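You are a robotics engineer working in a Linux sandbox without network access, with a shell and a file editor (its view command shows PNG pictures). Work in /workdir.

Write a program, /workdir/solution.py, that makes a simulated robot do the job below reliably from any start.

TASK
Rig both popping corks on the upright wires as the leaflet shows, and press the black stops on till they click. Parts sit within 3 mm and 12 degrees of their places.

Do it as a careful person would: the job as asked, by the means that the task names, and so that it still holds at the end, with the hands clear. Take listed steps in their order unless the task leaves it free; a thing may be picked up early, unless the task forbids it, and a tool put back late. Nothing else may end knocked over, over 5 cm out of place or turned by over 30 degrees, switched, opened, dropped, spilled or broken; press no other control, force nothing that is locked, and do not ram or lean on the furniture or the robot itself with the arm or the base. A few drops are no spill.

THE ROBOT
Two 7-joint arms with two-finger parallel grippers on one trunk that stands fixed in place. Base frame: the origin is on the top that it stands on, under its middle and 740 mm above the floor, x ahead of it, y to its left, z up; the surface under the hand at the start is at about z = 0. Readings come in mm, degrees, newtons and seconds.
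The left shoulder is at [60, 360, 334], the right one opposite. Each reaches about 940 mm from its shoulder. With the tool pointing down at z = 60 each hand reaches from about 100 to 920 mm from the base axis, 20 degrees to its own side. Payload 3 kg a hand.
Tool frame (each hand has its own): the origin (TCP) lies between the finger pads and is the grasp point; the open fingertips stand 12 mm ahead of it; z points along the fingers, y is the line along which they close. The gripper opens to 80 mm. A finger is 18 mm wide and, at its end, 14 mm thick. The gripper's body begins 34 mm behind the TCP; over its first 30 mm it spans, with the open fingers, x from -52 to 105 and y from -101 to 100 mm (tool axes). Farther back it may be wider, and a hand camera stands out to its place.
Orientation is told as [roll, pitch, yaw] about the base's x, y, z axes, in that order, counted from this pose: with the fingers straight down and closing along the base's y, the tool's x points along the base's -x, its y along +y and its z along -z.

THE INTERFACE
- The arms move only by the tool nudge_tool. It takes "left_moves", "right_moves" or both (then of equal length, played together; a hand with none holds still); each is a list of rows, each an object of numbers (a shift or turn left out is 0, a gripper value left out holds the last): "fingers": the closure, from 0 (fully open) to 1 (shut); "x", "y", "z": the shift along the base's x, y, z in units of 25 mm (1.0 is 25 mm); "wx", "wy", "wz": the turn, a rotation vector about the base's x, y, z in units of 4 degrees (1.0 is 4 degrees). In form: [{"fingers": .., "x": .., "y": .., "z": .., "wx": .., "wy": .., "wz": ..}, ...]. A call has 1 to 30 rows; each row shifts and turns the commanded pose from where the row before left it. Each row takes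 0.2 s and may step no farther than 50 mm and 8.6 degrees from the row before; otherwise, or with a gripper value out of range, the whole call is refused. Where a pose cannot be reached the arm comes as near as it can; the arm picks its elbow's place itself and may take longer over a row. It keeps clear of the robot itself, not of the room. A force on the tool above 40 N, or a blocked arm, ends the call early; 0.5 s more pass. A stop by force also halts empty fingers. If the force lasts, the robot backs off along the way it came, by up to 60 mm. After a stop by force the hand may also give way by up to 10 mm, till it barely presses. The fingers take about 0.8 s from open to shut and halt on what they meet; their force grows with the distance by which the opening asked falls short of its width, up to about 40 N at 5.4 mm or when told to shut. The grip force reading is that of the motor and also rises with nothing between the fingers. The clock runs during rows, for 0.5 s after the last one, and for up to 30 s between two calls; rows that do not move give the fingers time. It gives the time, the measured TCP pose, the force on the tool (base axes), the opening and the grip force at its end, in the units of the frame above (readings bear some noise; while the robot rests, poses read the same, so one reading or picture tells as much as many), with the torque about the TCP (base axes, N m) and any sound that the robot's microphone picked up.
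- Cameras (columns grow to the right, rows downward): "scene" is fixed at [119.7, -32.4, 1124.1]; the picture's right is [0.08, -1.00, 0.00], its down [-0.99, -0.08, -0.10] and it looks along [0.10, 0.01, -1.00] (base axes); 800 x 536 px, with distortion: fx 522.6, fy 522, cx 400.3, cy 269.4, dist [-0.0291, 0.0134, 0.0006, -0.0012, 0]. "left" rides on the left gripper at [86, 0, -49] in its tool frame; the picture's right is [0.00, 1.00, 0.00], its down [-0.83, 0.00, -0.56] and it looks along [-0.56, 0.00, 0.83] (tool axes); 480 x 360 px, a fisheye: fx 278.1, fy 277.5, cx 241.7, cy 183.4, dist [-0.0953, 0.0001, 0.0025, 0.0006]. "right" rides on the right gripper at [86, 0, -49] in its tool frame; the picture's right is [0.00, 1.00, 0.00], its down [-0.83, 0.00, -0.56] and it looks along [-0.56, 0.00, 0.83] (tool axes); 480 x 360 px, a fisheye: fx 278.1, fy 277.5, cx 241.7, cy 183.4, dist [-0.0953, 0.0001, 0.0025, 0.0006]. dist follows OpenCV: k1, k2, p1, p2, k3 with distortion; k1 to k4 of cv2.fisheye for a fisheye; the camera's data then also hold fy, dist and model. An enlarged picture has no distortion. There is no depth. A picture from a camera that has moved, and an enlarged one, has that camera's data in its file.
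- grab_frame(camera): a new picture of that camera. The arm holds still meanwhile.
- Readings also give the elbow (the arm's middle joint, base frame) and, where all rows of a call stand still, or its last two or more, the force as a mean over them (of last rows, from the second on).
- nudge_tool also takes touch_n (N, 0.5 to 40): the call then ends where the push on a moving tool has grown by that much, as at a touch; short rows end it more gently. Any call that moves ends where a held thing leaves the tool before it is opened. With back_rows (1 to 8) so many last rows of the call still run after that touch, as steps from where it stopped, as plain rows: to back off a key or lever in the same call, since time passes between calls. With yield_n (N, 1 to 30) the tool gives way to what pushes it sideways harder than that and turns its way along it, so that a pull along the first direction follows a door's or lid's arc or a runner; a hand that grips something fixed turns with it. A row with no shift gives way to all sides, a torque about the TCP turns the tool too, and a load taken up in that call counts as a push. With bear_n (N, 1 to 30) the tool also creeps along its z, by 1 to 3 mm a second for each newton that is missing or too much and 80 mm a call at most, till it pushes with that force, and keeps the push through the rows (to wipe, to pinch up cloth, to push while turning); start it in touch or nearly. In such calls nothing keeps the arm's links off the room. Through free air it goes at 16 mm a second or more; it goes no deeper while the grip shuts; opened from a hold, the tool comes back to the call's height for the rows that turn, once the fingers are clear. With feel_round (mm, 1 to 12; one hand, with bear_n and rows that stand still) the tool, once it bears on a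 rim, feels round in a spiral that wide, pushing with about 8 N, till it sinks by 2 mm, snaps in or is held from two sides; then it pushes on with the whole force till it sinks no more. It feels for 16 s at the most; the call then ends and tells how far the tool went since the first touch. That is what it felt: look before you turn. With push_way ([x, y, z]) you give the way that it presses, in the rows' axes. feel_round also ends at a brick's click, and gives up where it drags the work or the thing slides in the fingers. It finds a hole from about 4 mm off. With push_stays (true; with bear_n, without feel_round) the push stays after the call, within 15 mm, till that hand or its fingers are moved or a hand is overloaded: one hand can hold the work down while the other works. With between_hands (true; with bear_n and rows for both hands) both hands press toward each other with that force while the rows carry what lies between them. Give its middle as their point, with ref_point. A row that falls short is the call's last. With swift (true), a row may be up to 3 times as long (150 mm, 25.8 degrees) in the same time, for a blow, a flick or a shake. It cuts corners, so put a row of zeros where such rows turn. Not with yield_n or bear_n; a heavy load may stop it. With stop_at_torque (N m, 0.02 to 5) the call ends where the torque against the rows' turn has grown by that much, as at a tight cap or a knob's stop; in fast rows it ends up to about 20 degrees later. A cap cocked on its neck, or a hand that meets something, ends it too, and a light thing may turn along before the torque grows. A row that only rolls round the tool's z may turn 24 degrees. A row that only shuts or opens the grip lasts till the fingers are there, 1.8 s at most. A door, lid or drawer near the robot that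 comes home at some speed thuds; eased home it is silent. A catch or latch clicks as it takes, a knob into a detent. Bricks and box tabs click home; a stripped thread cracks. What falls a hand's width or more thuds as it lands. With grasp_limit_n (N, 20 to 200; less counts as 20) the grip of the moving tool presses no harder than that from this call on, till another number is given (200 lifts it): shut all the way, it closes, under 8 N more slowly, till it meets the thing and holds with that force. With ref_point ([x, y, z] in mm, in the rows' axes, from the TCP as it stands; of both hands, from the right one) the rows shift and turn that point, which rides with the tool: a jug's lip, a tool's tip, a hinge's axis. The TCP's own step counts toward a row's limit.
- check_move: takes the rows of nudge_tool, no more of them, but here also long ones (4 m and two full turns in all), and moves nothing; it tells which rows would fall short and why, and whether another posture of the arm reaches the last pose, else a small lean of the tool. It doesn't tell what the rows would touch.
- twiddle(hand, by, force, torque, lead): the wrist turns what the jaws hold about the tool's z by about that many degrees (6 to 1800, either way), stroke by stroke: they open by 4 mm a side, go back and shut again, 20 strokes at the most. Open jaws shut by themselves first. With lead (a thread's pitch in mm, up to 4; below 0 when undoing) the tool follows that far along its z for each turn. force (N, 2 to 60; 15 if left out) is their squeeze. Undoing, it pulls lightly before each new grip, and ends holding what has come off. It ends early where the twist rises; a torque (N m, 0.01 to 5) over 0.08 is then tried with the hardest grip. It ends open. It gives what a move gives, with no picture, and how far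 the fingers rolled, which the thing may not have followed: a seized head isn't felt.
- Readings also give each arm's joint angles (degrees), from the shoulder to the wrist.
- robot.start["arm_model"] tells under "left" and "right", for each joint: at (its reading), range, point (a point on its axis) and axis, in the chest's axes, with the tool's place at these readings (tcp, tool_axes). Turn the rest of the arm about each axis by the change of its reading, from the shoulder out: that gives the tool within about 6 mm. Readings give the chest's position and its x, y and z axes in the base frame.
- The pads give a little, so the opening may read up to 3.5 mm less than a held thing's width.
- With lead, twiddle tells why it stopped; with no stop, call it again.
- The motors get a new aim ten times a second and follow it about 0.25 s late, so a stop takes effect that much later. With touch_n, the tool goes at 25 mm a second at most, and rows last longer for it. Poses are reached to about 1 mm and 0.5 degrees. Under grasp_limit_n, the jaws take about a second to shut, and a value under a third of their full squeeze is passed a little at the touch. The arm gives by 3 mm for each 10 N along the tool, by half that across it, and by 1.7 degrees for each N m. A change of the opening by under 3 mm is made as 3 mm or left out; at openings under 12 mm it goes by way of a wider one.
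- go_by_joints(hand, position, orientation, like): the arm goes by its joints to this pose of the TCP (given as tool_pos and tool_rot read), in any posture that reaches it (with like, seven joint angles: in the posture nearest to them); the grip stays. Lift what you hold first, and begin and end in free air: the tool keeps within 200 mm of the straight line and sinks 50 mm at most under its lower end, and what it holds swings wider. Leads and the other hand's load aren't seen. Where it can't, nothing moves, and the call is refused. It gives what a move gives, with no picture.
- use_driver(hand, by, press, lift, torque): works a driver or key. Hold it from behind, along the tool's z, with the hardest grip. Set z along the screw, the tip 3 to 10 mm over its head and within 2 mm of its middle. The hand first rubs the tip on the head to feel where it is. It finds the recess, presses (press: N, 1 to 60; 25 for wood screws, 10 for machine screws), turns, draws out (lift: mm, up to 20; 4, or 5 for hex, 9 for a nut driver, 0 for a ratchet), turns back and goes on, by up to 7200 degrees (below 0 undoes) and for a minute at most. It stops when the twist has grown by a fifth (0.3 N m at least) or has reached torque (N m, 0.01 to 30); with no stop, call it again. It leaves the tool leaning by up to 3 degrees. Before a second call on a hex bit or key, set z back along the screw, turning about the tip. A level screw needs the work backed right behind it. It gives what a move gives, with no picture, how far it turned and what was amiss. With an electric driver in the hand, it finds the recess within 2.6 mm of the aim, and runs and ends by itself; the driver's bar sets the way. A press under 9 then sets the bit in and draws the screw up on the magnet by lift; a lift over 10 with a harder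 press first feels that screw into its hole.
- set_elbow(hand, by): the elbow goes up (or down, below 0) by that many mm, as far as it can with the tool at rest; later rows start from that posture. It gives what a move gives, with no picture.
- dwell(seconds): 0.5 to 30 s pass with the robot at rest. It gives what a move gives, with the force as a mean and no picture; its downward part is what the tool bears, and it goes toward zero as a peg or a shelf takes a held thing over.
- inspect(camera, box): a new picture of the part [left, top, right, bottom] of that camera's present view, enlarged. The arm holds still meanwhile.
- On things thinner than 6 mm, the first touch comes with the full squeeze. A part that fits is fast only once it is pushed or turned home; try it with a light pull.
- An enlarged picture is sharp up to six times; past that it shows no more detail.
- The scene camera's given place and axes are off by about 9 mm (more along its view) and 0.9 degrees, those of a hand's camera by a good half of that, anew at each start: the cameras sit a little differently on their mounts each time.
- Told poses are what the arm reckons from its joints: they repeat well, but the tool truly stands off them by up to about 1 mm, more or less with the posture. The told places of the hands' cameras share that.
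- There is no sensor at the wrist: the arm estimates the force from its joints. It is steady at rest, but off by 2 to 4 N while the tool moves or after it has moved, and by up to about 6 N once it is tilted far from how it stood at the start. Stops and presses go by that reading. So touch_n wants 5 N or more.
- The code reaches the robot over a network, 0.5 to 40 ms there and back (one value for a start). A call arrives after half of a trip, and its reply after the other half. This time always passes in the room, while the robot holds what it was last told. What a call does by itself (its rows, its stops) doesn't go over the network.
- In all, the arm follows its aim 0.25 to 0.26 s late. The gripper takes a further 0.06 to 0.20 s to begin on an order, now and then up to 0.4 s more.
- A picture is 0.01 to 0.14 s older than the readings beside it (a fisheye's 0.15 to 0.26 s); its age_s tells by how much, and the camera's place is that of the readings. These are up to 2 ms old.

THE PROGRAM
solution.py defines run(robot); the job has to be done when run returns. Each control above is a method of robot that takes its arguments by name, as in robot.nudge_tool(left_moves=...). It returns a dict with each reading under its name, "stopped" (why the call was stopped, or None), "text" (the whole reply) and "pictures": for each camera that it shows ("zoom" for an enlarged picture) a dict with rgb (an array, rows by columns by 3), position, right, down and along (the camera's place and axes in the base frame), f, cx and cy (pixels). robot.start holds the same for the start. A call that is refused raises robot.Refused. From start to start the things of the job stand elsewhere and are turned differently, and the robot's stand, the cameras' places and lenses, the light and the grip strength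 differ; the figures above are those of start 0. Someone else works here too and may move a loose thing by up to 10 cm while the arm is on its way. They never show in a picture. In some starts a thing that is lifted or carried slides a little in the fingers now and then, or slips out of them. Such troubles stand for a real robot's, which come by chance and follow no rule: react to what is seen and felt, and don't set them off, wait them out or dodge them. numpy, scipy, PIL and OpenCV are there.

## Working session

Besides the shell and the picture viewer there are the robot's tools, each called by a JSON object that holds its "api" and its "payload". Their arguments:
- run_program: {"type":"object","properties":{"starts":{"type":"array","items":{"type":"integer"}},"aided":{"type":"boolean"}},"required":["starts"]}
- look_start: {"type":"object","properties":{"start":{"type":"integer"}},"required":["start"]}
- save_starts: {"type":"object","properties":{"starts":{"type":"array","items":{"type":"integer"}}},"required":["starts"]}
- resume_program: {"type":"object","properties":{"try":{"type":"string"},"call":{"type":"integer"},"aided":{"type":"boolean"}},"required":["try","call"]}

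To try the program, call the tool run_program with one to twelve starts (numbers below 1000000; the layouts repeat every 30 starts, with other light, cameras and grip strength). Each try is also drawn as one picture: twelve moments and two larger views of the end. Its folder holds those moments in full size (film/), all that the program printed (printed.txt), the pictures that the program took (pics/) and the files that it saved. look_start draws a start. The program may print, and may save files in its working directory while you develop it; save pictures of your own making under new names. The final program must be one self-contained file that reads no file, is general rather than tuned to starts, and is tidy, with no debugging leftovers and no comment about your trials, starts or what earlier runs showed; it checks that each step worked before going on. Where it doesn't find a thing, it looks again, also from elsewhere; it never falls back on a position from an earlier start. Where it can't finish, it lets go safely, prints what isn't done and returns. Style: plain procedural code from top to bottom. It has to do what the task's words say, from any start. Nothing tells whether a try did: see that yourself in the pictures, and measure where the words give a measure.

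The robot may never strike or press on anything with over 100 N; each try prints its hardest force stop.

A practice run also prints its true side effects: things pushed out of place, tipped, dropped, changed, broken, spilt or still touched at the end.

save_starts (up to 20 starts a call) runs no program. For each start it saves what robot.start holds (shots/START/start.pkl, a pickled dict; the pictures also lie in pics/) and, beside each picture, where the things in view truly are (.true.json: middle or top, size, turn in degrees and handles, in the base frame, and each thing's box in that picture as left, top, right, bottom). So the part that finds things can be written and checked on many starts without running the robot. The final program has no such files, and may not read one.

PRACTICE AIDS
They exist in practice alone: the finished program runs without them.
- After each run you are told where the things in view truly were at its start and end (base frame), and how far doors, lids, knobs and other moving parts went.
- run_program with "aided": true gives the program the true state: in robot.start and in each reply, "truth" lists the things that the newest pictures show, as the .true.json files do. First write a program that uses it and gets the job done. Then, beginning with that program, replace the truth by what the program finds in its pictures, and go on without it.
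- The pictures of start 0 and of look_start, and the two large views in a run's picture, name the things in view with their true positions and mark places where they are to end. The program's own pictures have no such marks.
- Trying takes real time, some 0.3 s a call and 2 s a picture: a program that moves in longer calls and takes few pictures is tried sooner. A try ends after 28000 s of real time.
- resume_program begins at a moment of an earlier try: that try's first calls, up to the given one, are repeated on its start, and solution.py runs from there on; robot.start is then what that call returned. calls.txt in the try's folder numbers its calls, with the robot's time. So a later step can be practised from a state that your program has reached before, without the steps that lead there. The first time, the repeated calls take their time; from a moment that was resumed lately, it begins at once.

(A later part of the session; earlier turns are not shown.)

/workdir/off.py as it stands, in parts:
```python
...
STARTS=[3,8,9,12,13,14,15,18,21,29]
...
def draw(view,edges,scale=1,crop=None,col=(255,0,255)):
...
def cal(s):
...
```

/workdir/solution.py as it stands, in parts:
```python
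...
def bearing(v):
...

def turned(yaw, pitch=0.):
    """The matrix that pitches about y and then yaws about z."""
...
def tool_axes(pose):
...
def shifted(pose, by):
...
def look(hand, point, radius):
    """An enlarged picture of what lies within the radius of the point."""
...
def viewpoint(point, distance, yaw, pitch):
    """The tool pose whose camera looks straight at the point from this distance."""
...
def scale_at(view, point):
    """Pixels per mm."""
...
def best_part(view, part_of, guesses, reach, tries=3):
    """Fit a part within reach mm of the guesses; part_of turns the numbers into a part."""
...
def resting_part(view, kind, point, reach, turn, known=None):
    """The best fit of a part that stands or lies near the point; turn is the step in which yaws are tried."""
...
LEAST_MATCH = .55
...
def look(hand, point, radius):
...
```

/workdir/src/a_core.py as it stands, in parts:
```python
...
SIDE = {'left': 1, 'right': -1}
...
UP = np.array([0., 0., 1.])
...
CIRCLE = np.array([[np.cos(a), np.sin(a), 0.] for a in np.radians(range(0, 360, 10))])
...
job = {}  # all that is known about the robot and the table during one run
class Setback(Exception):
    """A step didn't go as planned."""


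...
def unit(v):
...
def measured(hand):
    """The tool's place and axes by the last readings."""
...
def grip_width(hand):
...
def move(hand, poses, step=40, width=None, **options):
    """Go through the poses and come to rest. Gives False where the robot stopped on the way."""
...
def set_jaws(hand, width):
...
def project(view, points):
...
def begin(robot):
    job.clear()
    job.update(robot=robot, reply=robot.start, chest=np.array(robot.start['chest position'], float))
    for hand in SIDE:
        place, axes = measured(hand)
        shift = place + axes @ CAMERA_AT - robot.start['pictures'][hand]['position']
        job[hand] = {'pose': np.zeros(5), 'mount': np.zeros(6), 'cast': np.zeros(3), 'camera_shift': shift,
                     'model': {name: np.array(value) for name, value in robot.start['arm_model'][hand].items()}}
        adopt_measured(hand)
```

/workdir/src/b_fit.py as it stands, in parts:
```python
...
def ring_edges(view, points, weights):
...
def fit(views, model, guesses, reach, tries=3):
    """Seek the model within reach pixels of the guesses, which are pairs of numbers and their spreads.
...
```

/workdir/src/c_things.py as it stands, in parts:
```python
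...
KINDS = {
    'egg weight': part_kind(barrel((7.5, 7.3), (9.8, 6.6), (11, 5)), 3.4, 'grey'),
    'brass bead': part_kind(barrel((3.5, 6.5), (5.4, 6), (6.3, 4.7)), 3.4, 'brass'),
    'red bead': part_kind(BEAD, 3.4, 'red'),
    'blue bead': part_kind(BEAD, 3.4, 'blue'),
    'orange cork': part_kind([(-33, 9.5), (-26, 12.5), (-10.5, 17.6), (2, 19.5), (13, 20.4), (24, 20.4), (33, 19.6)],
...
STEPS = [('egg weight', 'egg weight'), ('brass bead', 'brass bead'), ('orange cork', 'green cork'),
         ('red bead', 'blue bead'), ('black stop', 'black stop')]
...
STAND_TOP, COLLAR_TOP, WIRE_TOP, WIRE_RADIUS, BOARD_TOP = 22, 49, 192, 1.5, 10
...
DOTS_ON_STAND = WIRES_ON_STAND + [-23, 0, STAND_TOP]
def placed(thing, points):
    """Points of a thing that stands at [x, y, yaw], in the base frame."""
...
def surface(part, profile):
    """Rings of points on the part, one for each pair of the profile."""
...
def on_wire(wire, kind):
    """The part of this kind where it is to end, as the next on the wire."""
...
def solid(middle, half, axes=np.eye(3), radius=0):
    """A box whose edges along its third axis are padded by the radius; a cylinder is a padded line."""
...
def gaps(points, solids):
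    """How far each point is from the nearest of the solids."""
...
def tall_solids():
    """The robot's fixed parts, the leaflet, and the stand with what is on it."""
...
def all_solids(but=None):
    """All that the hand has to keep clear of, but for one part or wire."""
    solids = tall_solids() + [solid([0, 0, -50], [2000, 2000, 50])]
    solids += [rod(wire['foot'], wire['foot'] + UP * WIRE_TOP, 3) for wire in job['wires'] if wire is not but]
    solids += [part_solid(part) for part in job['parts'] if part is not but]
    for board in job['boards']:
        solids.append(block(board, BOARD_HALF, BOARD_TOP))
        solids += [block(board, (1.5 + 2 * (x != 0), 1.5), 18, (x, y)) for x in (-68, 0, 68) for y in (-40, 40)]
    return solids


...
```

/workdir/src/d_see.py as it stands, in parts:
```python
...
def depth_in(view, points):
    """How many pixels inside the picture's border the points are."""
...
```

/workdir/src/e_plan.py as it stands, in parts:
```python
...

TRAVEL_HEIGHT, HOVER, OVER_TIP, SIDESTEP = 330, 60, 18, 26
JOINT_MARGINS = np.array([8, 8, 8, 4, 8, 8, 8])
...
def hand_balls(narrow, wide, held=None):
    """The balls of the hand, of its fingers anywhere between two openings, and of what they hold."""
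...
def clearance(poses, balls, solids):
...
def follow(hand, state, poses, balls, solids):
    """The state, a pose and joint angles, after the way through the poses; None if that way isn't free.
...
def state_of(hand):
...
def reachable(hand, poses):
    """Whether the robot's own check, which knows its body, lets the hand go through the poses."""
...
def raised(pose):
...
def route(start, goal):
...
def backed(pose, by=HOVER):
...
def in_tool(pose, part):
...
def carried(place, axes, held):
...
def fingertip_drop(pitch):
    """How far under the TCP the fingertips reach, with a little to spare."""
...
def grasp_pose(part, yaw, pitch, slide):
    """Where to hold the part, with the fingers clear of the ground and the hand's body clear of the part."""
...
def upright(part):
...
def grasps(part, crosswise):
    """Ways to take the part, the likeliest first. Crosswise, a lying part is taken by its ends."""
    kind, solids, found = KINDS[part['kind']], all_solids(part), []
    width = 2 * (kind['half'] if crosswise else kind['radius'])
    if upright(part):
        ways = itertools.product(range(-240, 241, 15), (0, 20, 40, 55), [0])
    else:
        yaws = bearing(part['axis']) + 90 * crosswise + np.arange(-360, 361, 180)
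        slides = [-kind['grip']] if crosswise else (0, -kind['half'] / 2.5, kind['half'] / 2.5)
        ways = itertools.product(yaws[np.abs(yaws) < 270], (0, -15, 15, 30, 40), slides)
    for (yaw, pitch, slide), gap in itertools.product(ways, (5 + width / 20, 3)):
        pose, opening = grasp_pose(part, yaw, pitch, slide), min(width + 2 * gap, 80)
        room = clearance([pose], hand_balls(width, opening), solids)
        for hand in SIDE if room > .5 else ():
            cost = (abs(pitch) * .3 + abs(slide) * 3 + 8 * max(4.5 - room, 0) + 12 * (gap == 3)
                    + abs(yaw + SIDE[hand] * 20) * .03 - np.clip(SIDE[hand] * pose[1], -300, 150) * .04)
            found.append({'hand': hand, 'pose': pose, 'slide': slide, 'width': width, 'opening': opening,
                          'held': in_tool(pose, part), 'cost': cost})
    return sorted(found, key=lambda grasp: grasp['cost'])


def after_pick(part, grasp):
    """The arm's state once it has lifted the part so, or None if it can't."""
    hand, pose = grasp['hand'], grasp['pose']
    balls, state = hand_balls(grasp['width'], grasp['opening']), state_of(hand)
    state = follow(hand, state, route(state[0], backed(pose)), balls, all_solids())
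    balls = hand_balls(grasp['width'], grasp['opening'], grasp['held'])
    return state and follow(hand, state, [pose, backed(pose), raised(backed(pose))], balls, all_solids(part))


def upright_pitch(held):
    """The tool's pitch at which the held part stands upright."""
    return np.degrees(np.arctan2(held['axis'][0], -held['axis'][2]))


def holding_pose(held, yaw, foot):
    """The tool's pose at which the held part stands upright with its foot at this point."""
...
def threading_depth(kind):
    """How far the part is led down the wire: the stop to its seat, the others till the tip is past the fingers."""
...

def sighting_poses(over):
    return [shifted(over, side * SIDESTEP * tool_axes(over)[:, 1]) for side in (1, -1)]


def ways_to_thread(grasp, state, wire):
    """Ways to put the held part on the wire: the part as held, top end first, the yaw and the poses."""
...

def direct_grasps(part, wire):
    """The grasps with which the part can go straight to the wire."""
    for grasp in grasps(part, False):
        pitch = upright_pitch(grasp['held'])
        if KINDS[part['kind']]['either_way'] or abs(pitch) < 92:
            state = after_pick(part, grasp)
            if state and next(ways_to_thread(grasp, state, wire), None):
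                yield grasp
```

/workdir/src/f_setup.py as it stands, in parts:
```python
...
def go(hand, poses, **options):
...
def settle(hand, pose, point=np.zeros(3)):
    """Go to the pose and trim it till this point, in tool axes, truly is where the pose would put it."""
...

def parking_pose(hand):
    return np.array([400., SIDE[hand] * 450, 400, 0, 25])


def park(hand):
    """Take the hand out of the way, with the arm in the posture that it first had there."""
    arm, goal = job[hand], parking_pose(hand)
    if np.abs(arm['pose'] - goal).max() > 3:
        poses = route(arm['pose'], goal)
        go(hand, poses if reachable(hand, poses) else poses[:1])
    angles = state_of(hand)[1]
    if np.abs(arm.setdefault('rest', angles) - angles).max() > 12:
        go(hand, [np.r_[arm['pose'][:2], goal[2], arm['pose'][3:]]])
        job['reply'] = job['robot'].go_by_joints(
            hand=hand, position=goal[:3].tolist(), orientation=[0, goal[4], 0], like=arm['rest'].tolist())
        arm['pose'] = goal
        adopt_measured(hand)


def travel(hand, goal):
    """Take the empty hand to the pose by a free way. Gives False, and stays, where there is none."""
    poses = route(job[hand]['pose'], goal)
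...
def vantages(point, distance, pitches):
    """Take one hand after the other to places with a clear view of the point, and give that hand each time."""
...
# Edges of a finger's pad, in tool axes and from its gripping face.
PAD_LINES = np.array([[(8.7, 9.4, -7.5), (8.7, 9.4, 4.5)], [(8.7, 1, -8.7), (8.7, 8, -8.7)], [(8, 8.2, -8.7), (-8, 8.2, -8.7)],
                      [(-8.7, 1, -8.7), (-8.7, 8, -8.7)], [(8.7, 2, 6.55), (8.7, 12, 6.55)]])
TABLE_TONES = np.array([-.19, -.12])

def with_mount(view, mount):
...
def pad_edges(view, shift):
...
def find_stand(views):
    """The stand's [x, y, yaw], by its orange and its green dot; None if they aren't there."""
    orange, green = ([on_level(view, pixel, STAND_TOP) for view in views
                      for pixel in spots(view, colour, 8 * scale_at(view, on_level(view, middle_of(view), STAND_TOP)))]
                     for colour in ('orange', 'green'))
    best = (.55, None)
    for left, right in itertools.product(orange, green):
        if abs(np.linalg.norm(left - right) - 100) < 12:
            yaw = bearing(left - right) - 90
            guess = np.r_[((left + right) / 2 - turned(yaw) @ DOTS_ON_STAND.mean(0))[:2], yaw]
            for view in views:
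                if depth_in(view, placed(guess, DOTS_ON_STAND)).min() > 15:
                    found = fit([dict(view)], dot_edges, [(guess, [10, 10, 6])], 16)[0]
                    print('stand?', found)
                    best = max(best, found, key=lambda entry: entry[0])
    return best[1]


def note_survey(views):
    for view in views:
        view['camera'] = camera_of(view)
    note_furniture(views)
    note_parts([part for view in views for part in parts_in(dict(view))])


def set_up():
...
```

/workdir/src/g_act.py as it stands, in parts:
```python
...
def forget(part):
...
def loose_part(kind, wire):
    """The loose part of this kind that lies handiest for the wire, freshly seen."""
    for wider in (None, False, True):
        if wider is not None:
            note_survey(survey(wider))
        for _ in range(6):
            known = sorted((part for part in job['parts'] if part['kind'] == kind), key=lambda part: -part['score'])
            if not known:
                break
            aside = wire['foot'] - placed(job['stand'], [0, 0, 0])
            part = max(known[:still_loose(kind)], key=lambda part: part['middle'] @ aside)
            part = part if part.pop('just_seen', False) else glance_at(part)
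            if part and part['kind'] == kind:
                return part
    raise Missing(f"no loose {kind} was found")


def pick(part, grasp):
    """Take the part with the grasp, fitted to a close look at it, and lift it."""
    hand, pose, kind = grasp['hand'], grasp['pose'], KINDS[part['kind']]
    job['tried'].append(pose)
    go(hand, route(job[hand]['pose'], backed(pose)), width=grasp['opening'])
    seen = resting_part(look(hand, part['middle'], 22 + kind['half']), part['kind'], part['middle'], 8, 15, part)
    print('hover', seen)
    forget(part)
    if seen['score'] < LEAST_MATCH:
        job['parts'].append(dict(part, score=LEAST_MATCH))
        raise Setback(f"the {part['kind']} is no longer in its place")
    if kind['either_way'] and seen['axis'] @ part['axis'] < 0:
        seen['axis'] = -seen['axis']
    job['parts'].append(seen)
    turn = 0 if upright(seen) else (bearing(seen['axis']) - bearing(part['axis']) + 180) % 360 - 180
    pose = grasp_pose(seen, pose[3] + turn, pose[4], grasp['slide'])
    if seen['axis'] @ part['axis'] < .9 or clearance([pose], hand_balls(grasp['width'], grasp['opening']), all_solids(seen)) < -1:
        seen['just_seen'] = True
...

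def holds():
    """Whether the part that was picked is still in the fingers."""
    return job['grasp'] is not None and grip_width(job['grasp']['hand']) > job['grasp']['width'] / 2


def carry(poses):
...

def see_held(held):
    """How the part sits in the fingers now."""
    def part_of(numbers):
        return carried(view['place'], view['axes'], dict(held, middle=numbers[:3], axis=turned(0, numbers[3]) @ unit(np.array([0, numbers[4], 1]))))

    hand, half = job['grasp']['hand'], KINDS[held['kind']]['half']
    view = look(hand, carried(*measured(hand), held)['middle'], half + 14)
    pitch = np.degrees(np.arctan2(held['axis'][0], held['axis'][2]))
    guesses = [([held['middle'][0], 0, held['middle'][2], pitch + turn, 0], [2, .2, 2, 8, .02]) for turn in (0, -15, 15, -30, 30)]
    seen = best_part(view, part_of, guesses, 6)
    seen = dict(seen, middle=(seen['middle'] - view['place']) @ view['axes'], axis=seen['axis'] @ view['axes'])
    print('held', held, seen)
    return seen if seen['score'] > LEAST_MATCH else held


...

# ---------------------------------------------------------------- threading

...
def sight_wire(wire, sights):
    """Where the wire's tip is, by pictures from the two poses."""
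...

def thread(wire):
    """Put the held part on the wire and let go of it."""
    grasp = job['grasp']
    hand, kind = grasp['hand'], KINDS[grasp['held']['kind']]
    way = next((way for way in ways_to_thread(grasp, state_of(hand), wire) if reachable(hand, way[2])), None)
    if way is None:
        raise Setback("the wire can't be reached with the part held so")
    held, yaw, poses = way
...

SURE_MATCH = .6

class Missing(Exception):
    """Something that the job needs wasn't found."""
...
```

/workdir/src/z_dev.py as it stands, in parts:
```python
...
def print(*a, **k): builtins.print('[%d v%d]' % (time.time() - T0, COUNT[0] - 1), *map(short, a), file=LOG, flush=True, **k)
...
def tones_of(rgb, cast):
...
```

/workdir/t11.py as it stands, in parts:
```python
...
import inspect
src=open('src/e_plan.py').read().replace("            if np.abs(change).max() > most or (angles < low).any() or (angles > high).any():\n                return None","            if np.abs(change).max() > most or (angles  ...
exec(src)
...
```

```bash
cd /workdir && cat mont.py; cat >> off.py <<'E'
def load(run,n):
    d=glob.glob(f'runs/{run}*' if isinstance(run,str) else 'runs/%03d_*'%run)[0]
    v=pickle.load(open(f'{d}/views/{n:03d}.pkl','rb'))
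    job.clear();job.update(v['job']);job['reply']={h+'_joint angles':v['angles'][h] for h in SIDE}
    v['tones']=tones_of(v['rgb'],v['cast']);return v
def show(ims,cols=4,name='v/x.png'):
    ims=[i['rgb'][...,::-1] if isinstance(i,dict) else i for i in ims]
    h=max(i.shape[0] for i in ims);w=max(i.shape[1] for i in ims);cols=min(cols,len(ims));rows=-(-len(ims)//cols)
    out=np.zeros((rows*h,cols*w,3),np.uint8)
    for k,i in enumerate(ims): out[k//cols*h:k//cols*h+i.shape[0],k%cols*w:k%cols*w+i.shape[1]]=i
    cv2.imwrite(name,out)
E
cat > t12.py <<'E'
exec(open('off.py').read())
ims=[]
for n,sh in ((0,[-0.55,-1.58,-13.92]),(1,[-0.55,-1.58,-13.92]),(2,[-9.2,.75,7.21]),(3,[-9.2,.75,7.21])):
    v=load(11,n);ims.append(draw(v,pad_edges(v,np.array(sh))))
for n in (64,65,66,73): ims.append(load(11,n))
show(ims)
E
python t12.py
```

```text
import sys,cv2,numpy as np
def mont(files,out,cols=2,scale=1.0):
    ims=[cv2.imread(f) if isinstance(f,str) else f for f in files]
    ims=[cv2.resize(i,None,fx=scale,fy=scale,interpolation=cv2.INTER_AREA if scale<1 else cv2.INTER_CUBIC) for i in ims]
    h=max(i.shape[0] for i in ims);w=max(i.shape[1] for i in ims)
    rows=(len(ims)+cols-1)//cols
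    M=np.zeros((rows*h,cols*w,3),np.uint8)
    for k,i in enumerate(ims):
        M[k//cols*h:k//cols*h+i.shape[0],k%cols*w:k%cols*w+i.shape[1]]=i
    cv2.imwrite(out,M)
if __name__=='__main__':
    mont(sys.argv[4:],sys.argv[1],int(sys.argv[2]),float(sys.argv[3]))
```

View /workdir/v/x.png

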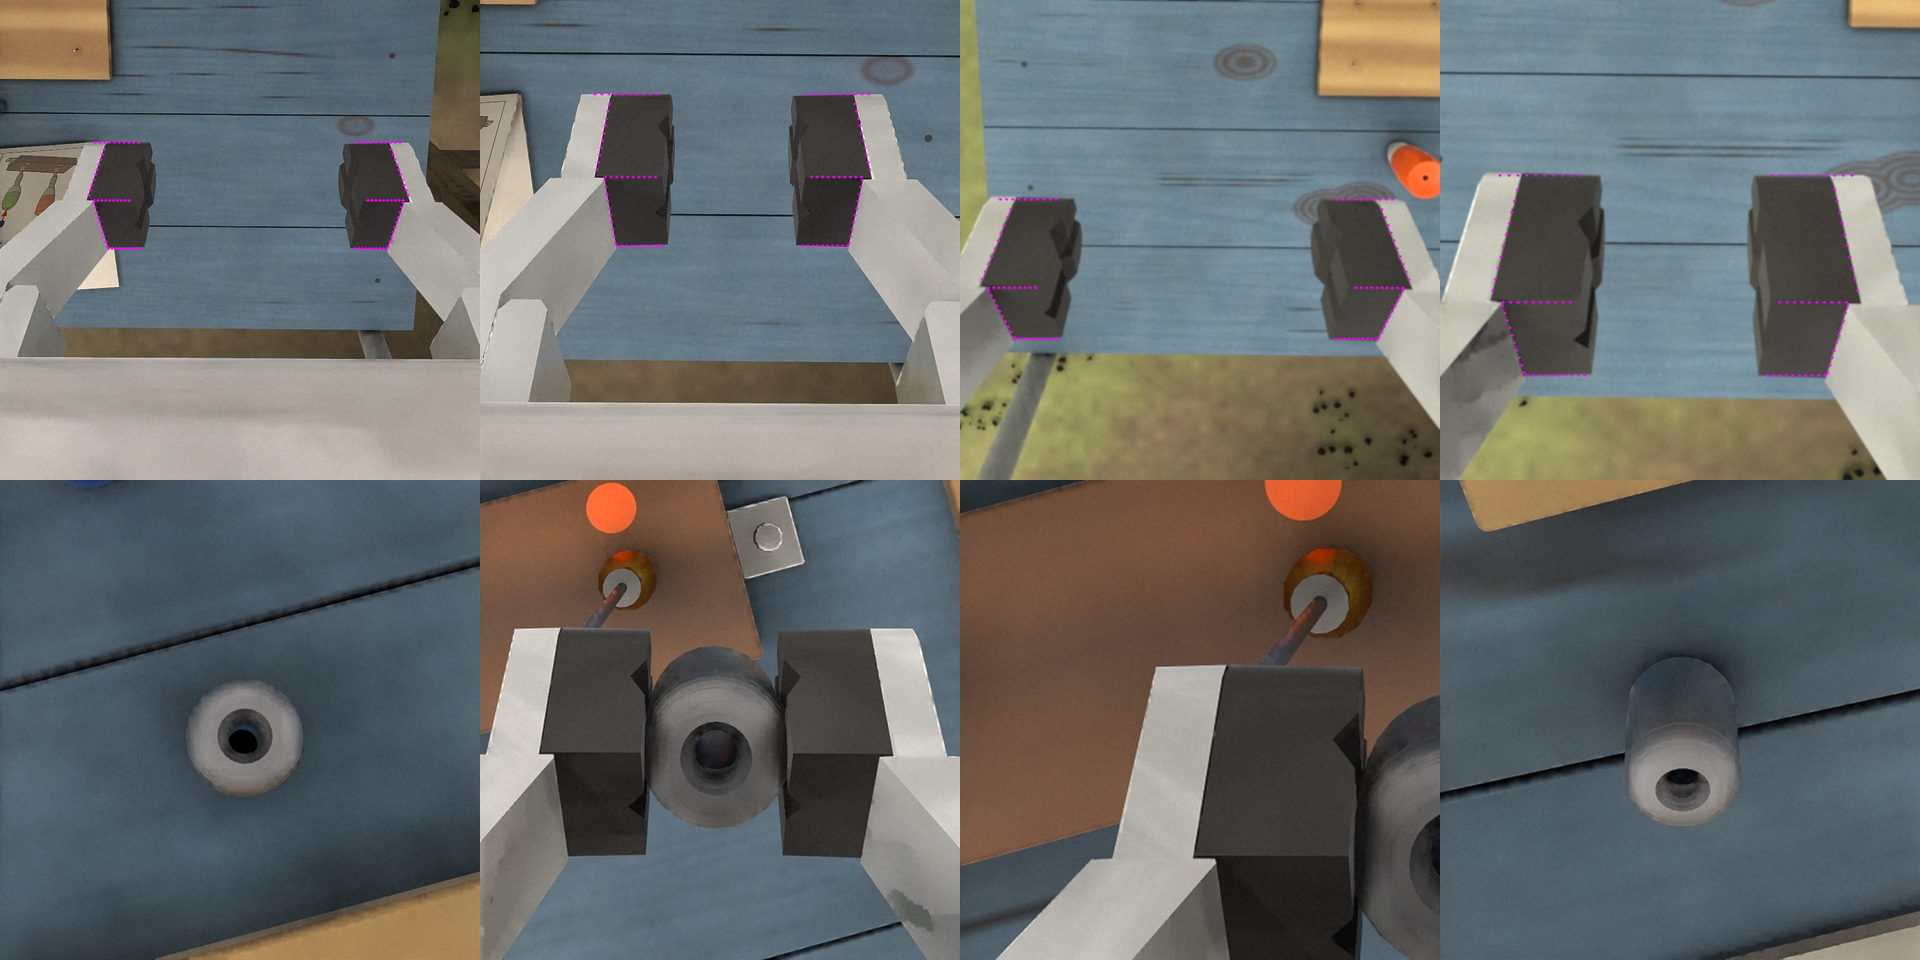

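```bash
cd /workdir && cat > t13.py <<'E'
exec(open('off.py').read())
M=pickle.load(open('v/mounts.pkl','rb'));A=np.array([M[s][0][h] for s in M for h in SIDE]);print(A.mean(0),A.std(0))
# bundle: free dots per view, common bias of the camera shift in x and z, dot height and spacing
OBS=[]
for s in STARTS:
    D=cal(s)
    for h in SIDE:
        obs=[]
        for v in D['views']:
            if v['hand']!=h or v['by'] not in('dots','tile'):continue
            for k,d in enumerate(placed(D['stand'],DOTS_ON_STAND)):
                if depth_in(v,d)<25: continue
                m=lambda v,p: ring_edges(v,p+8*CIRCLE,np.ones(36))
                sc,p=fit([dict(v)],m,[(d,[3,3,.01])],6)[0]
                if sc>.85: obs.append(({q:v[q] for q in('hand','place','axes','f','centre')},k,project(v,p)))
        OBS.append((obs,job[h]['mount'].copy(),D['stand']))
print([len(o[0]) for o in OBS])
def res(y,free):
    g=y[:4]*free;out=[]
    for i,(obs,m,X) in enumerate(OBS):
        z=y[4+6*i:10+6*i];mm=np.r_[m[:3]+[g[0],0,g[1]],m[3:]+z[:3]];d=placed(X+z[3:],DOTS_ON_STAND*[1,1+g[3]/100,1]+[0,0,g[2]])
        out+=[(project(with_mount(v,mm),d[k])-p)*400/v['f'] for v,k,p in obs]
    return np.r_[np.ravel(out),y*1e-3]
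for free in ([0,0,0,0],[0,1,0,0],[1,1,0,0],[0,0,1,0],[1,1,1,1]):
    r=least_squares(res,np.zeros(4+6*len(OBS)),args=(np.array(free),),max_nfev=6);print(free,r.x[:4],r.fun.std(),np.array([o[2]+r.x[7+6*i:10+6*i] for i,o in enumerate(OBS)])[:4].ravel())
E
OMP_NUM_THREADS=1 python t13.py
```

```text
[ 0.5   0.99 -2.81 -0.01  0.23  0.  ] [4.79 3.52 5.35 0.31 0.31 0.39]
[8, 8, 7, 8, 8, 8, 9, 7, 8, 8, 7, 9, 8, 8, 9, 8, 8, 8, 9, 8]
[0, 0, 0, 0] [0. 0. 0. 0.] 0.360686621363892 [390.35  40.04   0.44 390.42  39.79  -0.21 390.39 -60.49   0.23 390.21 -60.28  -0.21]
[0, 1, 0, 0] [ 0.    3.43 -0.    0.  ] 0.1462406679522387 [390.16  40.2    0.22 390.11  39.64  -0.06 390.12 -60.48   0.05 390.02 -60.44  -0.02]
[1, 1, 0, 0] [ 0.69  3.58 -0.    0.  ] 0.14351043719587595 [390.13  40.17   0.17 390.08  39.66  -0.03 390.1  -60.5    0.02 389.99 -60.42   0.03]
[0, 0, 1, 0] [0.  0.  1.1 0. ] 0.3211781270967881 [390.37  40.13   0.39 390.39  39.7   -0.17 390.38 -60.45   0.18 390.24 -60.38  -0.18]
[1, 1, 1, 1] [ 0.38  3.71 -0.23  0.01] 0.14130580427819622 [390.13  40.17   0.19 390.08  39.66  -0.04 390.1  -60.5    0.04 389.99 -60.42   0.01]
```

```bash
cd /workdir && python - <<'E'
p='src/f_setup.py';s=open(p).read()
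a=s.index('PAD_LINES = ');b=s.index('TABLE_TONES')
s=s[:a]+'''PAD_LINES = np.array([[(8.7, 9.4, -4), (8.7, 9.4, 8)], [(8.7, 1, -5.3), (8.7, 8, -5.3)], [(8, 8.2, -5.3), (-8, 8.2, -5.3)],
                      [(-8.7, 1, -5.3), (-8.7, 8, -5.3)], [(8.7, 2, 9.95), (8.7, 12, 9.95)]])
'''+s[b:]
a=s.index('    best = (.55, None)');b=s.index('def note_survey')
s=s[:a]+'''    pairs = sorted(itertools.product(orange, green), key=lambda pair: abs(np.linalg.norm(pair[0] - pair[1]) - 100))
    for left, right in pairs[:12]:
        middle, yaw = (left + right) / 2, bearing(left - right) - 90
        pose = viewpoint(middle, 440, 0, 26)
        if abs(np.linalg.norm(left - right) - 100) < 15 and reachable('right', [pose]):
            go('right', [pose])
            view = look('right', middle, 80)
            guesses = [(np.r_[(middle - turned(yaw) @ DOTS_ON_STAND.mean(0))[:2], yaw + turn], [20, 20, 3]) for turn in range(-9, 10, 3)]
            score, stand = fit([view], dot_edges, guesses, 20 * scale_at(view, middle))[0]
            print('stand?', score, stand)
            if score > .8:
                return stand
    return None


'''+s[b:]
open(p,'w').write(s)
p='src/e_plan.py';s=open(p).read()
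s=s.replace("TRAVEL_HEIGHT, HOVER, OVER_TIP, SIDESTEP = 330, 60, 18, 26","TRAVEL_HEIGHT, HOVER, OVER_TIP = 330, 60, 18")
s=s.replace("""def sighting_poses(over):
    return [shifted(over, side * SIDESTEP * tool_axes(over)[:, 1]) for side in (1, -1)]""","""def sighting_poses(over, width):
    \"\"\"Poses to either side, from which the camera sees the wire past the fingers.\"\"\"
    return [shifted(over, side * (26 + width) * tool_axes(over)[:, 1]) for side in (1, -1)]""")
s=s.replace("sighting_poses(over)\n        poses","sighting_poses(over, grasp['width'])\n        poses")
open(p,'w').write(s)
p='src/g_act.py';s=open(p).read()
s=s.replace("if seen['score'] < LEAST_MATCH:\n        job['parts'].append","if seen['score'] < .25:\n        job['parts'].append")
s=s.replace("SURE_MATCH = .6","SURE_MATCH = .5")
open(p,'w').write(s)
E
cat src/*.py > solution.py
```

```text
(no output)
```

{"api": "run_program", "payload": {"starts": [0]}}

```text
start 0: the program ran to its end; ended at 130 s after 131 calls; force stops 0; side effects: none; picture: runs/012_start0/film.png
truly, at the start (base frame, mm): egg weight middle [254.0, 246.0, 11.0], turned -106.0 degrees; brass bead middle [362.0, -431.0, 7.0], turned 117.0 degrees; orange popping cork middle [546.0, -227.0, 33.0], turned 45.0 degrees; red bead middle [165.0, -229.0, 7.0], turned 94.0 degrees; egg weight middle [514.0, 166.0, 11.0], turned 99.0 degrees; brass bead middle [330.0, -109.0, 7.0], turned -175.0 degrees; green popping cork middle [137.0, 75.0, 33.0], turned 79.0 degrees; blue bead middle [205.0, 235.0, 7.0], turned 49.0 degrees; line stop middle [249.0, 18.0, 7.0], turned 19.0 degrees; line stop middle [520.0, -141.0, 7.0], turned 87.0 degrees; cork peg board middle [380.0, 225.0, 9.0], turned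 -90.0 degrees; cork leaflet middle [669.0, 81.0, 133.0], turned -85.0 degrees; bead peg board middle [380.0, -245.0, 9.0], turned -90.0 degrees
truly, at the end (base frame, mm): egg weight middle [390.0, 40.0, 61.0], turned -106.0 degrees; brass bead middle [362.0, -431.0, 7.0], turned 117.0 degrees; orange popping cork middle [546.0, -227.0, 33.0], turned 45.0 degrees; red bead middle [165.0, -229.0, 7.0], turned 94.0 degrees; egg weight middle [502.0, 91.0, 11.0], turned 97.0 degrees; brass bead middle [330.0, -109.0, 7.0], turned -175.0 degrees; green popping cork middle [137.0, 75.0, 33.0], turned 79.0 degrees; blue bead middle [205.0, 235.0, 7.0], turned 49.0 degrees; line stop middle [249.0, 18.0, 7.0], turned 19.0 degrees; line stop middle [520.0, -141.0, 7.0], turned 87.0 degrees; cork peg board middle [380.0, 225.0, 9.0], turned -90.0 degrees; cork leaflet middle [669.0, 81.0, 133.0], turned -85.0 degrees; bead peg board middle [380.0, -245.0, 9.0], turned -90.0 degrees
```

```bash
cd /workdir && cat runs/012_start0/log.txt | cut -c1-220 | grep -v '^  ' | sed -n '3,$p' | grep -v '^{\| dots '; cat > t12.py <<'E'
exec(open('off.py').read())
import sys
show([load(int(sys.argv[1]) if sys.argv[1].isdigit() else sys.argv[1],int(n)) for n in sys.argv[2:]])
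E
cp t12.py sv.py; python sv.py 12 35 36 37 38
```

```text
[40 v22] stand? 1.02 [393.75 -10.69  -0.53]
[47 v26] turn right [  0.09   0.6   -0.5  389.58  -9.57  -0.02] 0.13
[57 v30] turn left [  0.27  -0.53  -0.27 390.05 -10.     0.2 ] 0.14
[69 v30]
[390.05 -10.     0.2 ]
[574.11  73.39   5.  ]
([380. 224.  -1.] [ 380. -244.    1.])
[69 v30] ===== egg weight
[79 v32] glance left {egg weight [253.16 245.7   11.01] [0. 0. 1.] 1.15} {egg weight [253.07 245.56  11.02] [ 0. -0.  1.] 0.70}
[80 v32] grasp {left [253.07 245.56  16.21 -15.    40.  ] 0 14.60 26.06 {egg weight [-3.33  0.    3.97] [ 0.64  0.   -0.77] 0.70} 6.15}
[82 v33] hover {egg weight [254.32 245.16  11.21] [-0.  0.  1.] 0.96}
[85 v33] approach [-0.12 -0.46 -0.31] None
[86 v33] grip 14.00 (0.30 -1.20 0.30)
[89 v33] way -15 40.00
[93 v34] held {egg weight [-3.01  0.47  3.6 ] [ 0.64 -0.   -0.77] 0.96} {egg weight [-0.43 -0.05  1.71] [ 0.64  0.   -0.77] 0.83}
[97 v36] wire 0.74 [-0.03  0.13  0.  ]
[104 v37] down [ -0.28   0.21 -23.29] None (-0.10 -0.70 0.20) None
[105 v38] let go thud
[108 v39] sits egg weight 0.94 [-0.31  0.15  2.14]
[110 v39] ===== egg weight
[114 v41] glance left {egg weight [514.72 166.06  11.  ] [ 0. -0.  1.] 0.88} {egg weight [514.59 166.33  11.02] [-0. -0.  1.] 0.71}
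[114 v41] grasp {left [514.59 166.33  13.3  -15.     0.  ] 0 14.60 26.06 {egg weight [0.   0.   2.28] [ 0. -0. -1.] 0.71} -5.85}
[117 v42] hover {egg weight [526.83 165.95   7.79] [-0.02  1.    0.01] 0.06}
[117 v42] Traceback (most recent call last):
<run_path>.Setback: the egg weight is no longer in its place

[117 v42] END 130.30
```

```bash
cd /workdir && python - <<'E'
p='src/e_plan.py';s=open(p).read()
a=s.index('def after_pick');b=s.index('def upright_pitch')
s=s[:a]+'''def parking_pose(hand):
    return np.array([400., SIDE[hand] * 450, 400, 0, 25])


def way_in(start, pose):
    return route(start, backed(pose)) + [pose]


def way_out(pose):
    return [backed(pose), raised(backed(pose))]


def after_pick(part, grasp):
    """The arm's state once it has come from its parking place and lifted the part so, or None if it can't."""
    hand, pose = grasp['hand'], grasp['pose']
    state, solids = (parking_pose(hand), job[hand]['rest']), all_solids(part)
    state = follow(hand, state, way_in(state[0], pose), hand_balls(grasp['width'], grasp['opening']), solids)
    return state and follow(hand, state, way_out(pose), hand_balls(grasp['width'], grasp['opening'], grasp['held']), solids)


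'''+s[b:]
a=s.index('def direct_grasps')
s=s[:a]+'''def direct_grasps(part, wire, most=None):
    """The grasps with which the part can go straight to the wire."""
    hopeless = set()
    for grasp in grasps(part, False)[:most]:
        pitch = upright_pitch(grasp['held'])
        if (KINDS[part['kind']]['either_way'] or abs(pitch) < 92) and (grasp['hand'], round(pitch)) not in hopeless:
            state = after_pick(part, grasp)
            if state and next(ways_to_thread(grasp, state, wire), None):
                yield grasp
            elif state:
                hopeless.add((grasp['hand'], round(pitch)))


def other_grasps(part):
    """The grasps with which the part can at least be put elsewhere."""
    for crosswise in (False, True)[:2 - upright(part)]:
        yield from (grasp for grasp in grasps(part, crosswise) if after_pick(part, grasp))


def ways_to_set_down(grasp, wire):
    """Poses that put the held part on a free spot of the table, first those from where it can go straight to the wire."""
    hand, held, pitch, solids = grasp['hand'], grasp['held'], grasp['pose'][4], all_solids()
    lowest = surface(carried(0, tool_axes([0, 0, 0, 0, pitch]), held), KINDS[held['kind']]['profile'])[..., 2].min()
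    height, balls = max(.5 - lowest, fingertip_drop(pitch)), hand_balls(grasp['width'], grasp['opening'], held)
    free = [np.array([x, y, 5.]) for x in range(160, 600, 40) for y in range(-480, 481, 40)]
    free = [spot for spot in free if gaps(spot, solids[1:]) > 35 + KINDS[held['kind']]['half']]
    free.sort(key=lambda spot: np.linalg.norm(spot - wire['foot'] - [-40, 0, 0]))
    spare = []
    for spot, yaw in itertools.product(free[:40:4], (0, 45, -45, 90, -90, 135, -135, 180, -180)):
        pose = np.r_[spot[:2], height, yaw, pitch]
        if follow(hand, state_of(hand), way_in(job[hand]['pose'], pose), balls, solids):
            if next(direct_grasps(carried(pose[:3], tool_axes(pose), held), wire, 40), None):
                yield pose
            else:
                spare.append(pose)
    yield from spare
'''
s=s.replace("""                    + abs(yaw + SIDE[hand] * 20) * .03 - np.clip(SIDE[hand] * pose[1], -300, 150) * .04)""","""                    + abs(yaw + SIDE[hand] * 20) * .03 - np.clip(SIDE[hand] * pose[1], -300, 150) * .04
                    + 10 * sum(np.abs(pose - earlier).max() < 10 for earlier in job['tried']))""")
open(p,'w').write(s)
p='src/f_setup.py';s=open(p).read()
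s=s.replace('''def parking_pose(hand):
    return np.array([400., SIDE[hand] * 450, 400, 0, 25])


''','')
open(p,'w').write(s)
p='src/c_things.py';s=open(p).read()
s=s.replace('''    """All that the hand has to keep clear of, but for one part or wire."""
    solids = tall_solids() + [solid([0, 0, -50], [2000, 2000, 50])]''','''    """All that the hand has to keep clear of, the table first, but for one part or wire."""
    solids = [solid([0, 0, -50], [2000, 2000, 50])] + tall_solids()''')
open(p,'w').write(s)
p='src/a_core.py';s=open(p).read()
s=s.replace('''    """A step didn't go as planned."""
''','''    """A step didn't go as planned, and may be tried anew."""


class Impasse(Exception):
    """The job can't go on."""
''')
s=s.replace("job.update(robot=robot, reply=robot.start, chest=","job.update(robot=robot, reply=robot.start, tried=[], grasp=None, chest=")
open(p,'w').write(s)

p='src/g_act.py';s=open(p).read()
s=s.replace("raise Missing(","raise Impasse(")
a=s.index('def pick(');b=s.index('def holds')
s=s[:a]+'''def hover(part, grasp):
    """Take the open hand over the part. Gives the part as seen from there and the grasp's pose fitted to it."""
    hand, pose, kind = grasp['hand'], grasp['pose'], KINDS[part['kind']]
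    go(hand, route(job[hand]['pose'], backed(pose)), width=grasp['opening'])
    seen = resting_part(look(hand, part['middle'], 22 + kind['half']), part['kind'], part['middle'], 8, 15, part)
    print('hover', seen)
    if seen['score'] < .3:
        raise Setback("it is no longer in its place")
    if kind['either_way'] and seen['axis'] @ part['axis'] < 0:
        seen['axis'] = -seen['axis']
    forget(part)
    job['parts'].append(seen)
    turn = 0 if upright(seen) else (bearing(seen['axis']) - bearing(part['axis']) + 180) % 360 - 180
    pose = grasp_pose(seen, pose[3] + turn, pose[4], grasp['slide'])
    if seen['axis'] @ part['axis'] < .9 or clearance([pose], hand_balls(grasp['width'], grasp['opening']), all_solids(seen)) < -1:
        seen['just_seen'] = True
        raise Setback("it lies otherwise than it seemed")
    return seen, pose


def pick(part, wire):
    """Take the part and lift it, if it can be so that it can go straight to the wire."""
    for hand in SIDE:
        park(hand)
    for grasp in itertools.chain(direct_grasps(part, wire), other_grasps(part)):
        hand = grasp['hand']
        if reachable(hand, way_in(job[hand]['pose'], grasp['pose']) + way_out(grasp['pose'])):
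            break
    else:
        raise Setback("there is no way to take it")
    print('grasp', grasp)
    job['tried'].append(grasp['pose'])
    part, pose = hover(part, grasp)
    settle(hand, backed(pose, 25))
    move(hand, [backed(job[hand]['pose'], -25)], step=5, touch_n=8)
    place = measured(hand)[0]
    print('approach', place - pose[:3], job['reply']['stopped'])
    if np.linalg.norm(place - pose[:3]) < 3.5:
        set_jaws(hand, 0)
        print('grip', grip_width(hand), job['reply'][hand + '_force'])
    if abs(grip_width(hand) + 1 - grasp['width']) > 3.5:
        set_jaws(hand, grasp['opening'])
        go(hand, way_out(pose))
        raise Setback("it didn't come between the fingers")
    forget(part)
    job['grasp'] = dict(grasp, held=in_tool(np.r_[place, pose[3:]], part))
    carry(way_out(pose))


'''+s[b:]
a=s.index('def see_held');b=s.index('# ---------------------------------------------------------------- threading')
s=s[:a]+'''def see_held():
    """Note how the part sits in the fingers now."""
    def part_of(numbers):
        axis = turned(0, numbers[3]) @ unit(np.array([0, numbers[4], 1]))
        return carried(view['place'], view['axes'], dict(held, middle=numbers[:3], axis=axis))

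    hand, held = job['grasp']['hand'], job['grasp']['held']
    view = look(hand, carried(*measured(hand), held)['middle'], KINDS[held['kind']]['half'] + 14)
    pitch = np.degrees(np.arctan2(held['axis'][0], held['axis'][2]))
    guesses = [([held['middle'][0], 0, held['middle'][2], pitch + turn, 0], [2, .2, 2, 8, .02]) for turn in (0, -15, 15, -30, 30)]
    seen = best_part(view, part_of, guesses, 6)
    seen.update(middle=(seen['middle'] - view['place']) @ view['axes'], axis=seen['axis'] @ view['axes'])
    print('held', held, seen)
    if seen['score'] > LEAST_MATCH:
        job['grasp']['held'] = seen
    return job['grasp']['held']


def let_go(way):
    """Open the fingers a little and take them away through these poses."""
    grasp, job['grasp'] = job['grasp'], None
    set_jaws(grasp['hand'], grasp['opening'])
    print('let go', job['reply'].get('heard'))
    go(grasp['hand'], way)


def set_down(wire):
    """Put the held part on a free spot of the table."""
    hand = job['grasp']['hand']
    carry([raised(job[hand]['pose'])])
    held = see_held()
    pose = next((pose for pose in ways_to_set_down(job['grasp'], wire) if reachable(hand, way_in(job[hand]['pose'], pose))), None)
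    if pose is None:
        raise Impasse(f"no place was found to put the {held['kind']} down")
    print('set down', pose)
    carry(route(job[hand]['pose'], backed(pose, 20)))
    move(hand, [pose], step=5, touch_n=6)
    job['parts'].append(carried(*measured(hand), held))
    let_go(way_out(pose))


'''+s[b:]
a=s.index('def thread(')
s=s[:a]+'''def foot_of(held):
    return held['middle'] - KINDS[held['kind']]['half'] * held['axis']


def lower(hand, by, force, step=5):
    """Lower the held part till it meets the force. Gives the height of its foot."""
    move(hand, [shifted(job[hand]['pose'], -by * UP)], step=step, touch_n=force)
    print('lower', foot_of(carried(*measured(hand), job['grasp']['held'])), job['reply']['stopped'], job['reply'][hand + '_force'], job['reply'].get('heard'))
    return foot_of(carried(*measured(hand), job['grasp']['held']))[2]


def thread(wire):
    """Put the held part on the wire and let go of it."""
    grasp = job['grasp']
    hand = grasp['hand']
    see_held()
    way = next((way for way in ways_to_thread(grasp, state_of(hand), wire) if reachable(hand, way[2])), None)
    if way is None:
        raise Setback("it has to be taken anew to reach the wire")
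    grasp['held'], yaw, poses = way
    print('way', yaw, upright_pitch(grasp['held']))
    carry(poses[:3])
    tip = sight_wire(wire, poses[2:4])
    for aside in AIMS:
        held, aim = see_held(), tip + turned(yaw) @ [*aside, 0]
        if held['axis'] @ way[0]['axis'] < .95:
            raise Setback("it has turned in the fingers")
        carry([holding_pose(held, yaw, aim + OVER_TIP * UP)])
        settle(hand, holding_pose(held, yaw, aim + 5 * UP), foot_of(held))
        if lower(hand, 5 + threading_depth(held['kind']), 8) < WIRE_TOP - 5:
            break
        carry([shifted(job[hand]['pose'], OVER_TIP * UP)])
    else:
        raise Setback("it didn't go onto the wire")
    if held['kind'] == 'black stop':
        look(hand, tip, 25)
        for force in (12, 25):
            lower(hand, 12, force, 2)
            look(hand, tip, 25)
            if job['reply'].get('heard'):
                break
    let_go([raised(job[hand]['pose'])])


AIMS = [(0, 0), (0, 0), (2.5, 0), (-2.5, 0), (0, 2.5), (0, -2.5), (5, 0), (-5, 0)]


def sits_on(wire, kind):
    """Whether a part of this kind is seen in its place as the next on the wire."""
    due = on_wire(wire, kind)
    for hand in itertools.islice(vantages(due['middle'], 360, (0, -10, 14)), 2):
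        seen = best_part(look(hand, due['middle'], 50), lambda middle: dict(due, middle=middle), [(due['middle'], [1, 1, 4])], 6)
        print('sits', kind, seen['score'], seen['middle'] - due['middle'])
        if seen['score'] > LEAST_MATCH:
            return True
    return False


# ---------------------------------------------------------------- the job

def rig(wire, kind):
    """Bring a part of the kind onto the wire, beginning anew after each setback."""
    lifted = False
    for _ in range(10):
        try:
            if holds():
                set_down(wire)
            elif lifted and sits_on(wire, kind):
                wire['parts'].append(on_wire(wire, kind))
                return
            lifted, job['grasp'] = False, None
            pick(loose_part(kind, wire), wire)
            lifted = True
            thread(wire)
        except Setback as trouble:
            print(f'The {kind}: {trouble}.')
    raise Impasse(f"the {kind} couldn't be put on its wire")


SURE_MATCH = .5


def run(robot):
    begin(robot)
    set_up()
    print(job['stand'], job['leaflet'], job['boards'], *job['parts'], sep='\\n')
    for step in STEPS:
        for wire, kind in zip(job['wires'], step):
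            print('=====', kind)
            rig(wire, kind)
    for hand in SIDE:
        park(hand)
'''
open(p,'w').write(s)
E
cat src/*.py > solution.py; cat > lg.sh <<'E'
#!/bin/bash
cat runs/$1*/log.txt | cut -c1-${2:-200} | grep -v '^{\| dots \| pads \|^   '
E
chmod +x lg.sh
```

```text
(no output)
```

{"api": "run_program", "payload": {"starts": [0]}}

```text
start 0: the program ran to its end; ended at 764 s after 626 calls; force stops 0; side effects: none; picture: runs/013_start0/film.png
truly, at the start (base frame, mm): egg weight middle [254.0, 246.0, 11.0], turned -106.0 degrees; brass bead middle [362.0, -431.0, 7.0], turned 117.0 degrees; orange popping cork middle [546.0, -227.0, 33.0], turned 45.0 degrees; red bead middle [165.0, -229.0, 7.0], turned 94.0 degrees; egg weight middle [514.0, 166.0, 11.0], turned 99.0 degrees; brass bead middle [330.0, -109.0, 7.0], turned -175.0 degrees; green popping cork middle [137.0, 75.0, 33.0], turned 79.0 degrees; blue bead middle [205.0, 235.0, 7.0], turned 49.0 degrees; line stop middle [249.0, 18.0, 7.0], turned 19.0 degrees; line stop middle [520.0, -141.0, 7.0], turned 87.0 degrees; cork peg board middle [380.0, 225.0, 9.0], turned -90.0 degrees; cork leaflet middle [669.0, 81.0, 133.0], turned -85.0 degrees; bead peg board middle [380.0, -245.0, 9.0], turned -90.0 degrees
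truly, at the end (base frame, mm): egg weight middle [389.0, 40.0, 61.0], turned -107.0 degrees; brass bead middle [390.0, -60.0, 79.0], turned -28.0 degrees; orange popping cork middle [390.0, 40.0, 118.0], turned 45.0 degrees; red bead middle [390.0, 40.0, 158.0], turned 91.0 degrees; egg weight middle [391.0, -60.0, 61.0], turned 97.0 degrees; brass bead middle [390.0, 39.0, 79.0], turned 167.0 degrees; green popping cork middle [390.0, -59.0, 118.0], turned 98.0 degrees; blue bead middle [390.0, -61.0, 158.0], turned 51.0 degrees; line stop middle [390.0, 40.0, 193.0], turned 86.0 degrees; line stop middle [390.0, -60.0, 193.0], turned -57.0 degrees; bead peg board middle [380.0, -245.0, 9.0], turned -90.0 degrees
```

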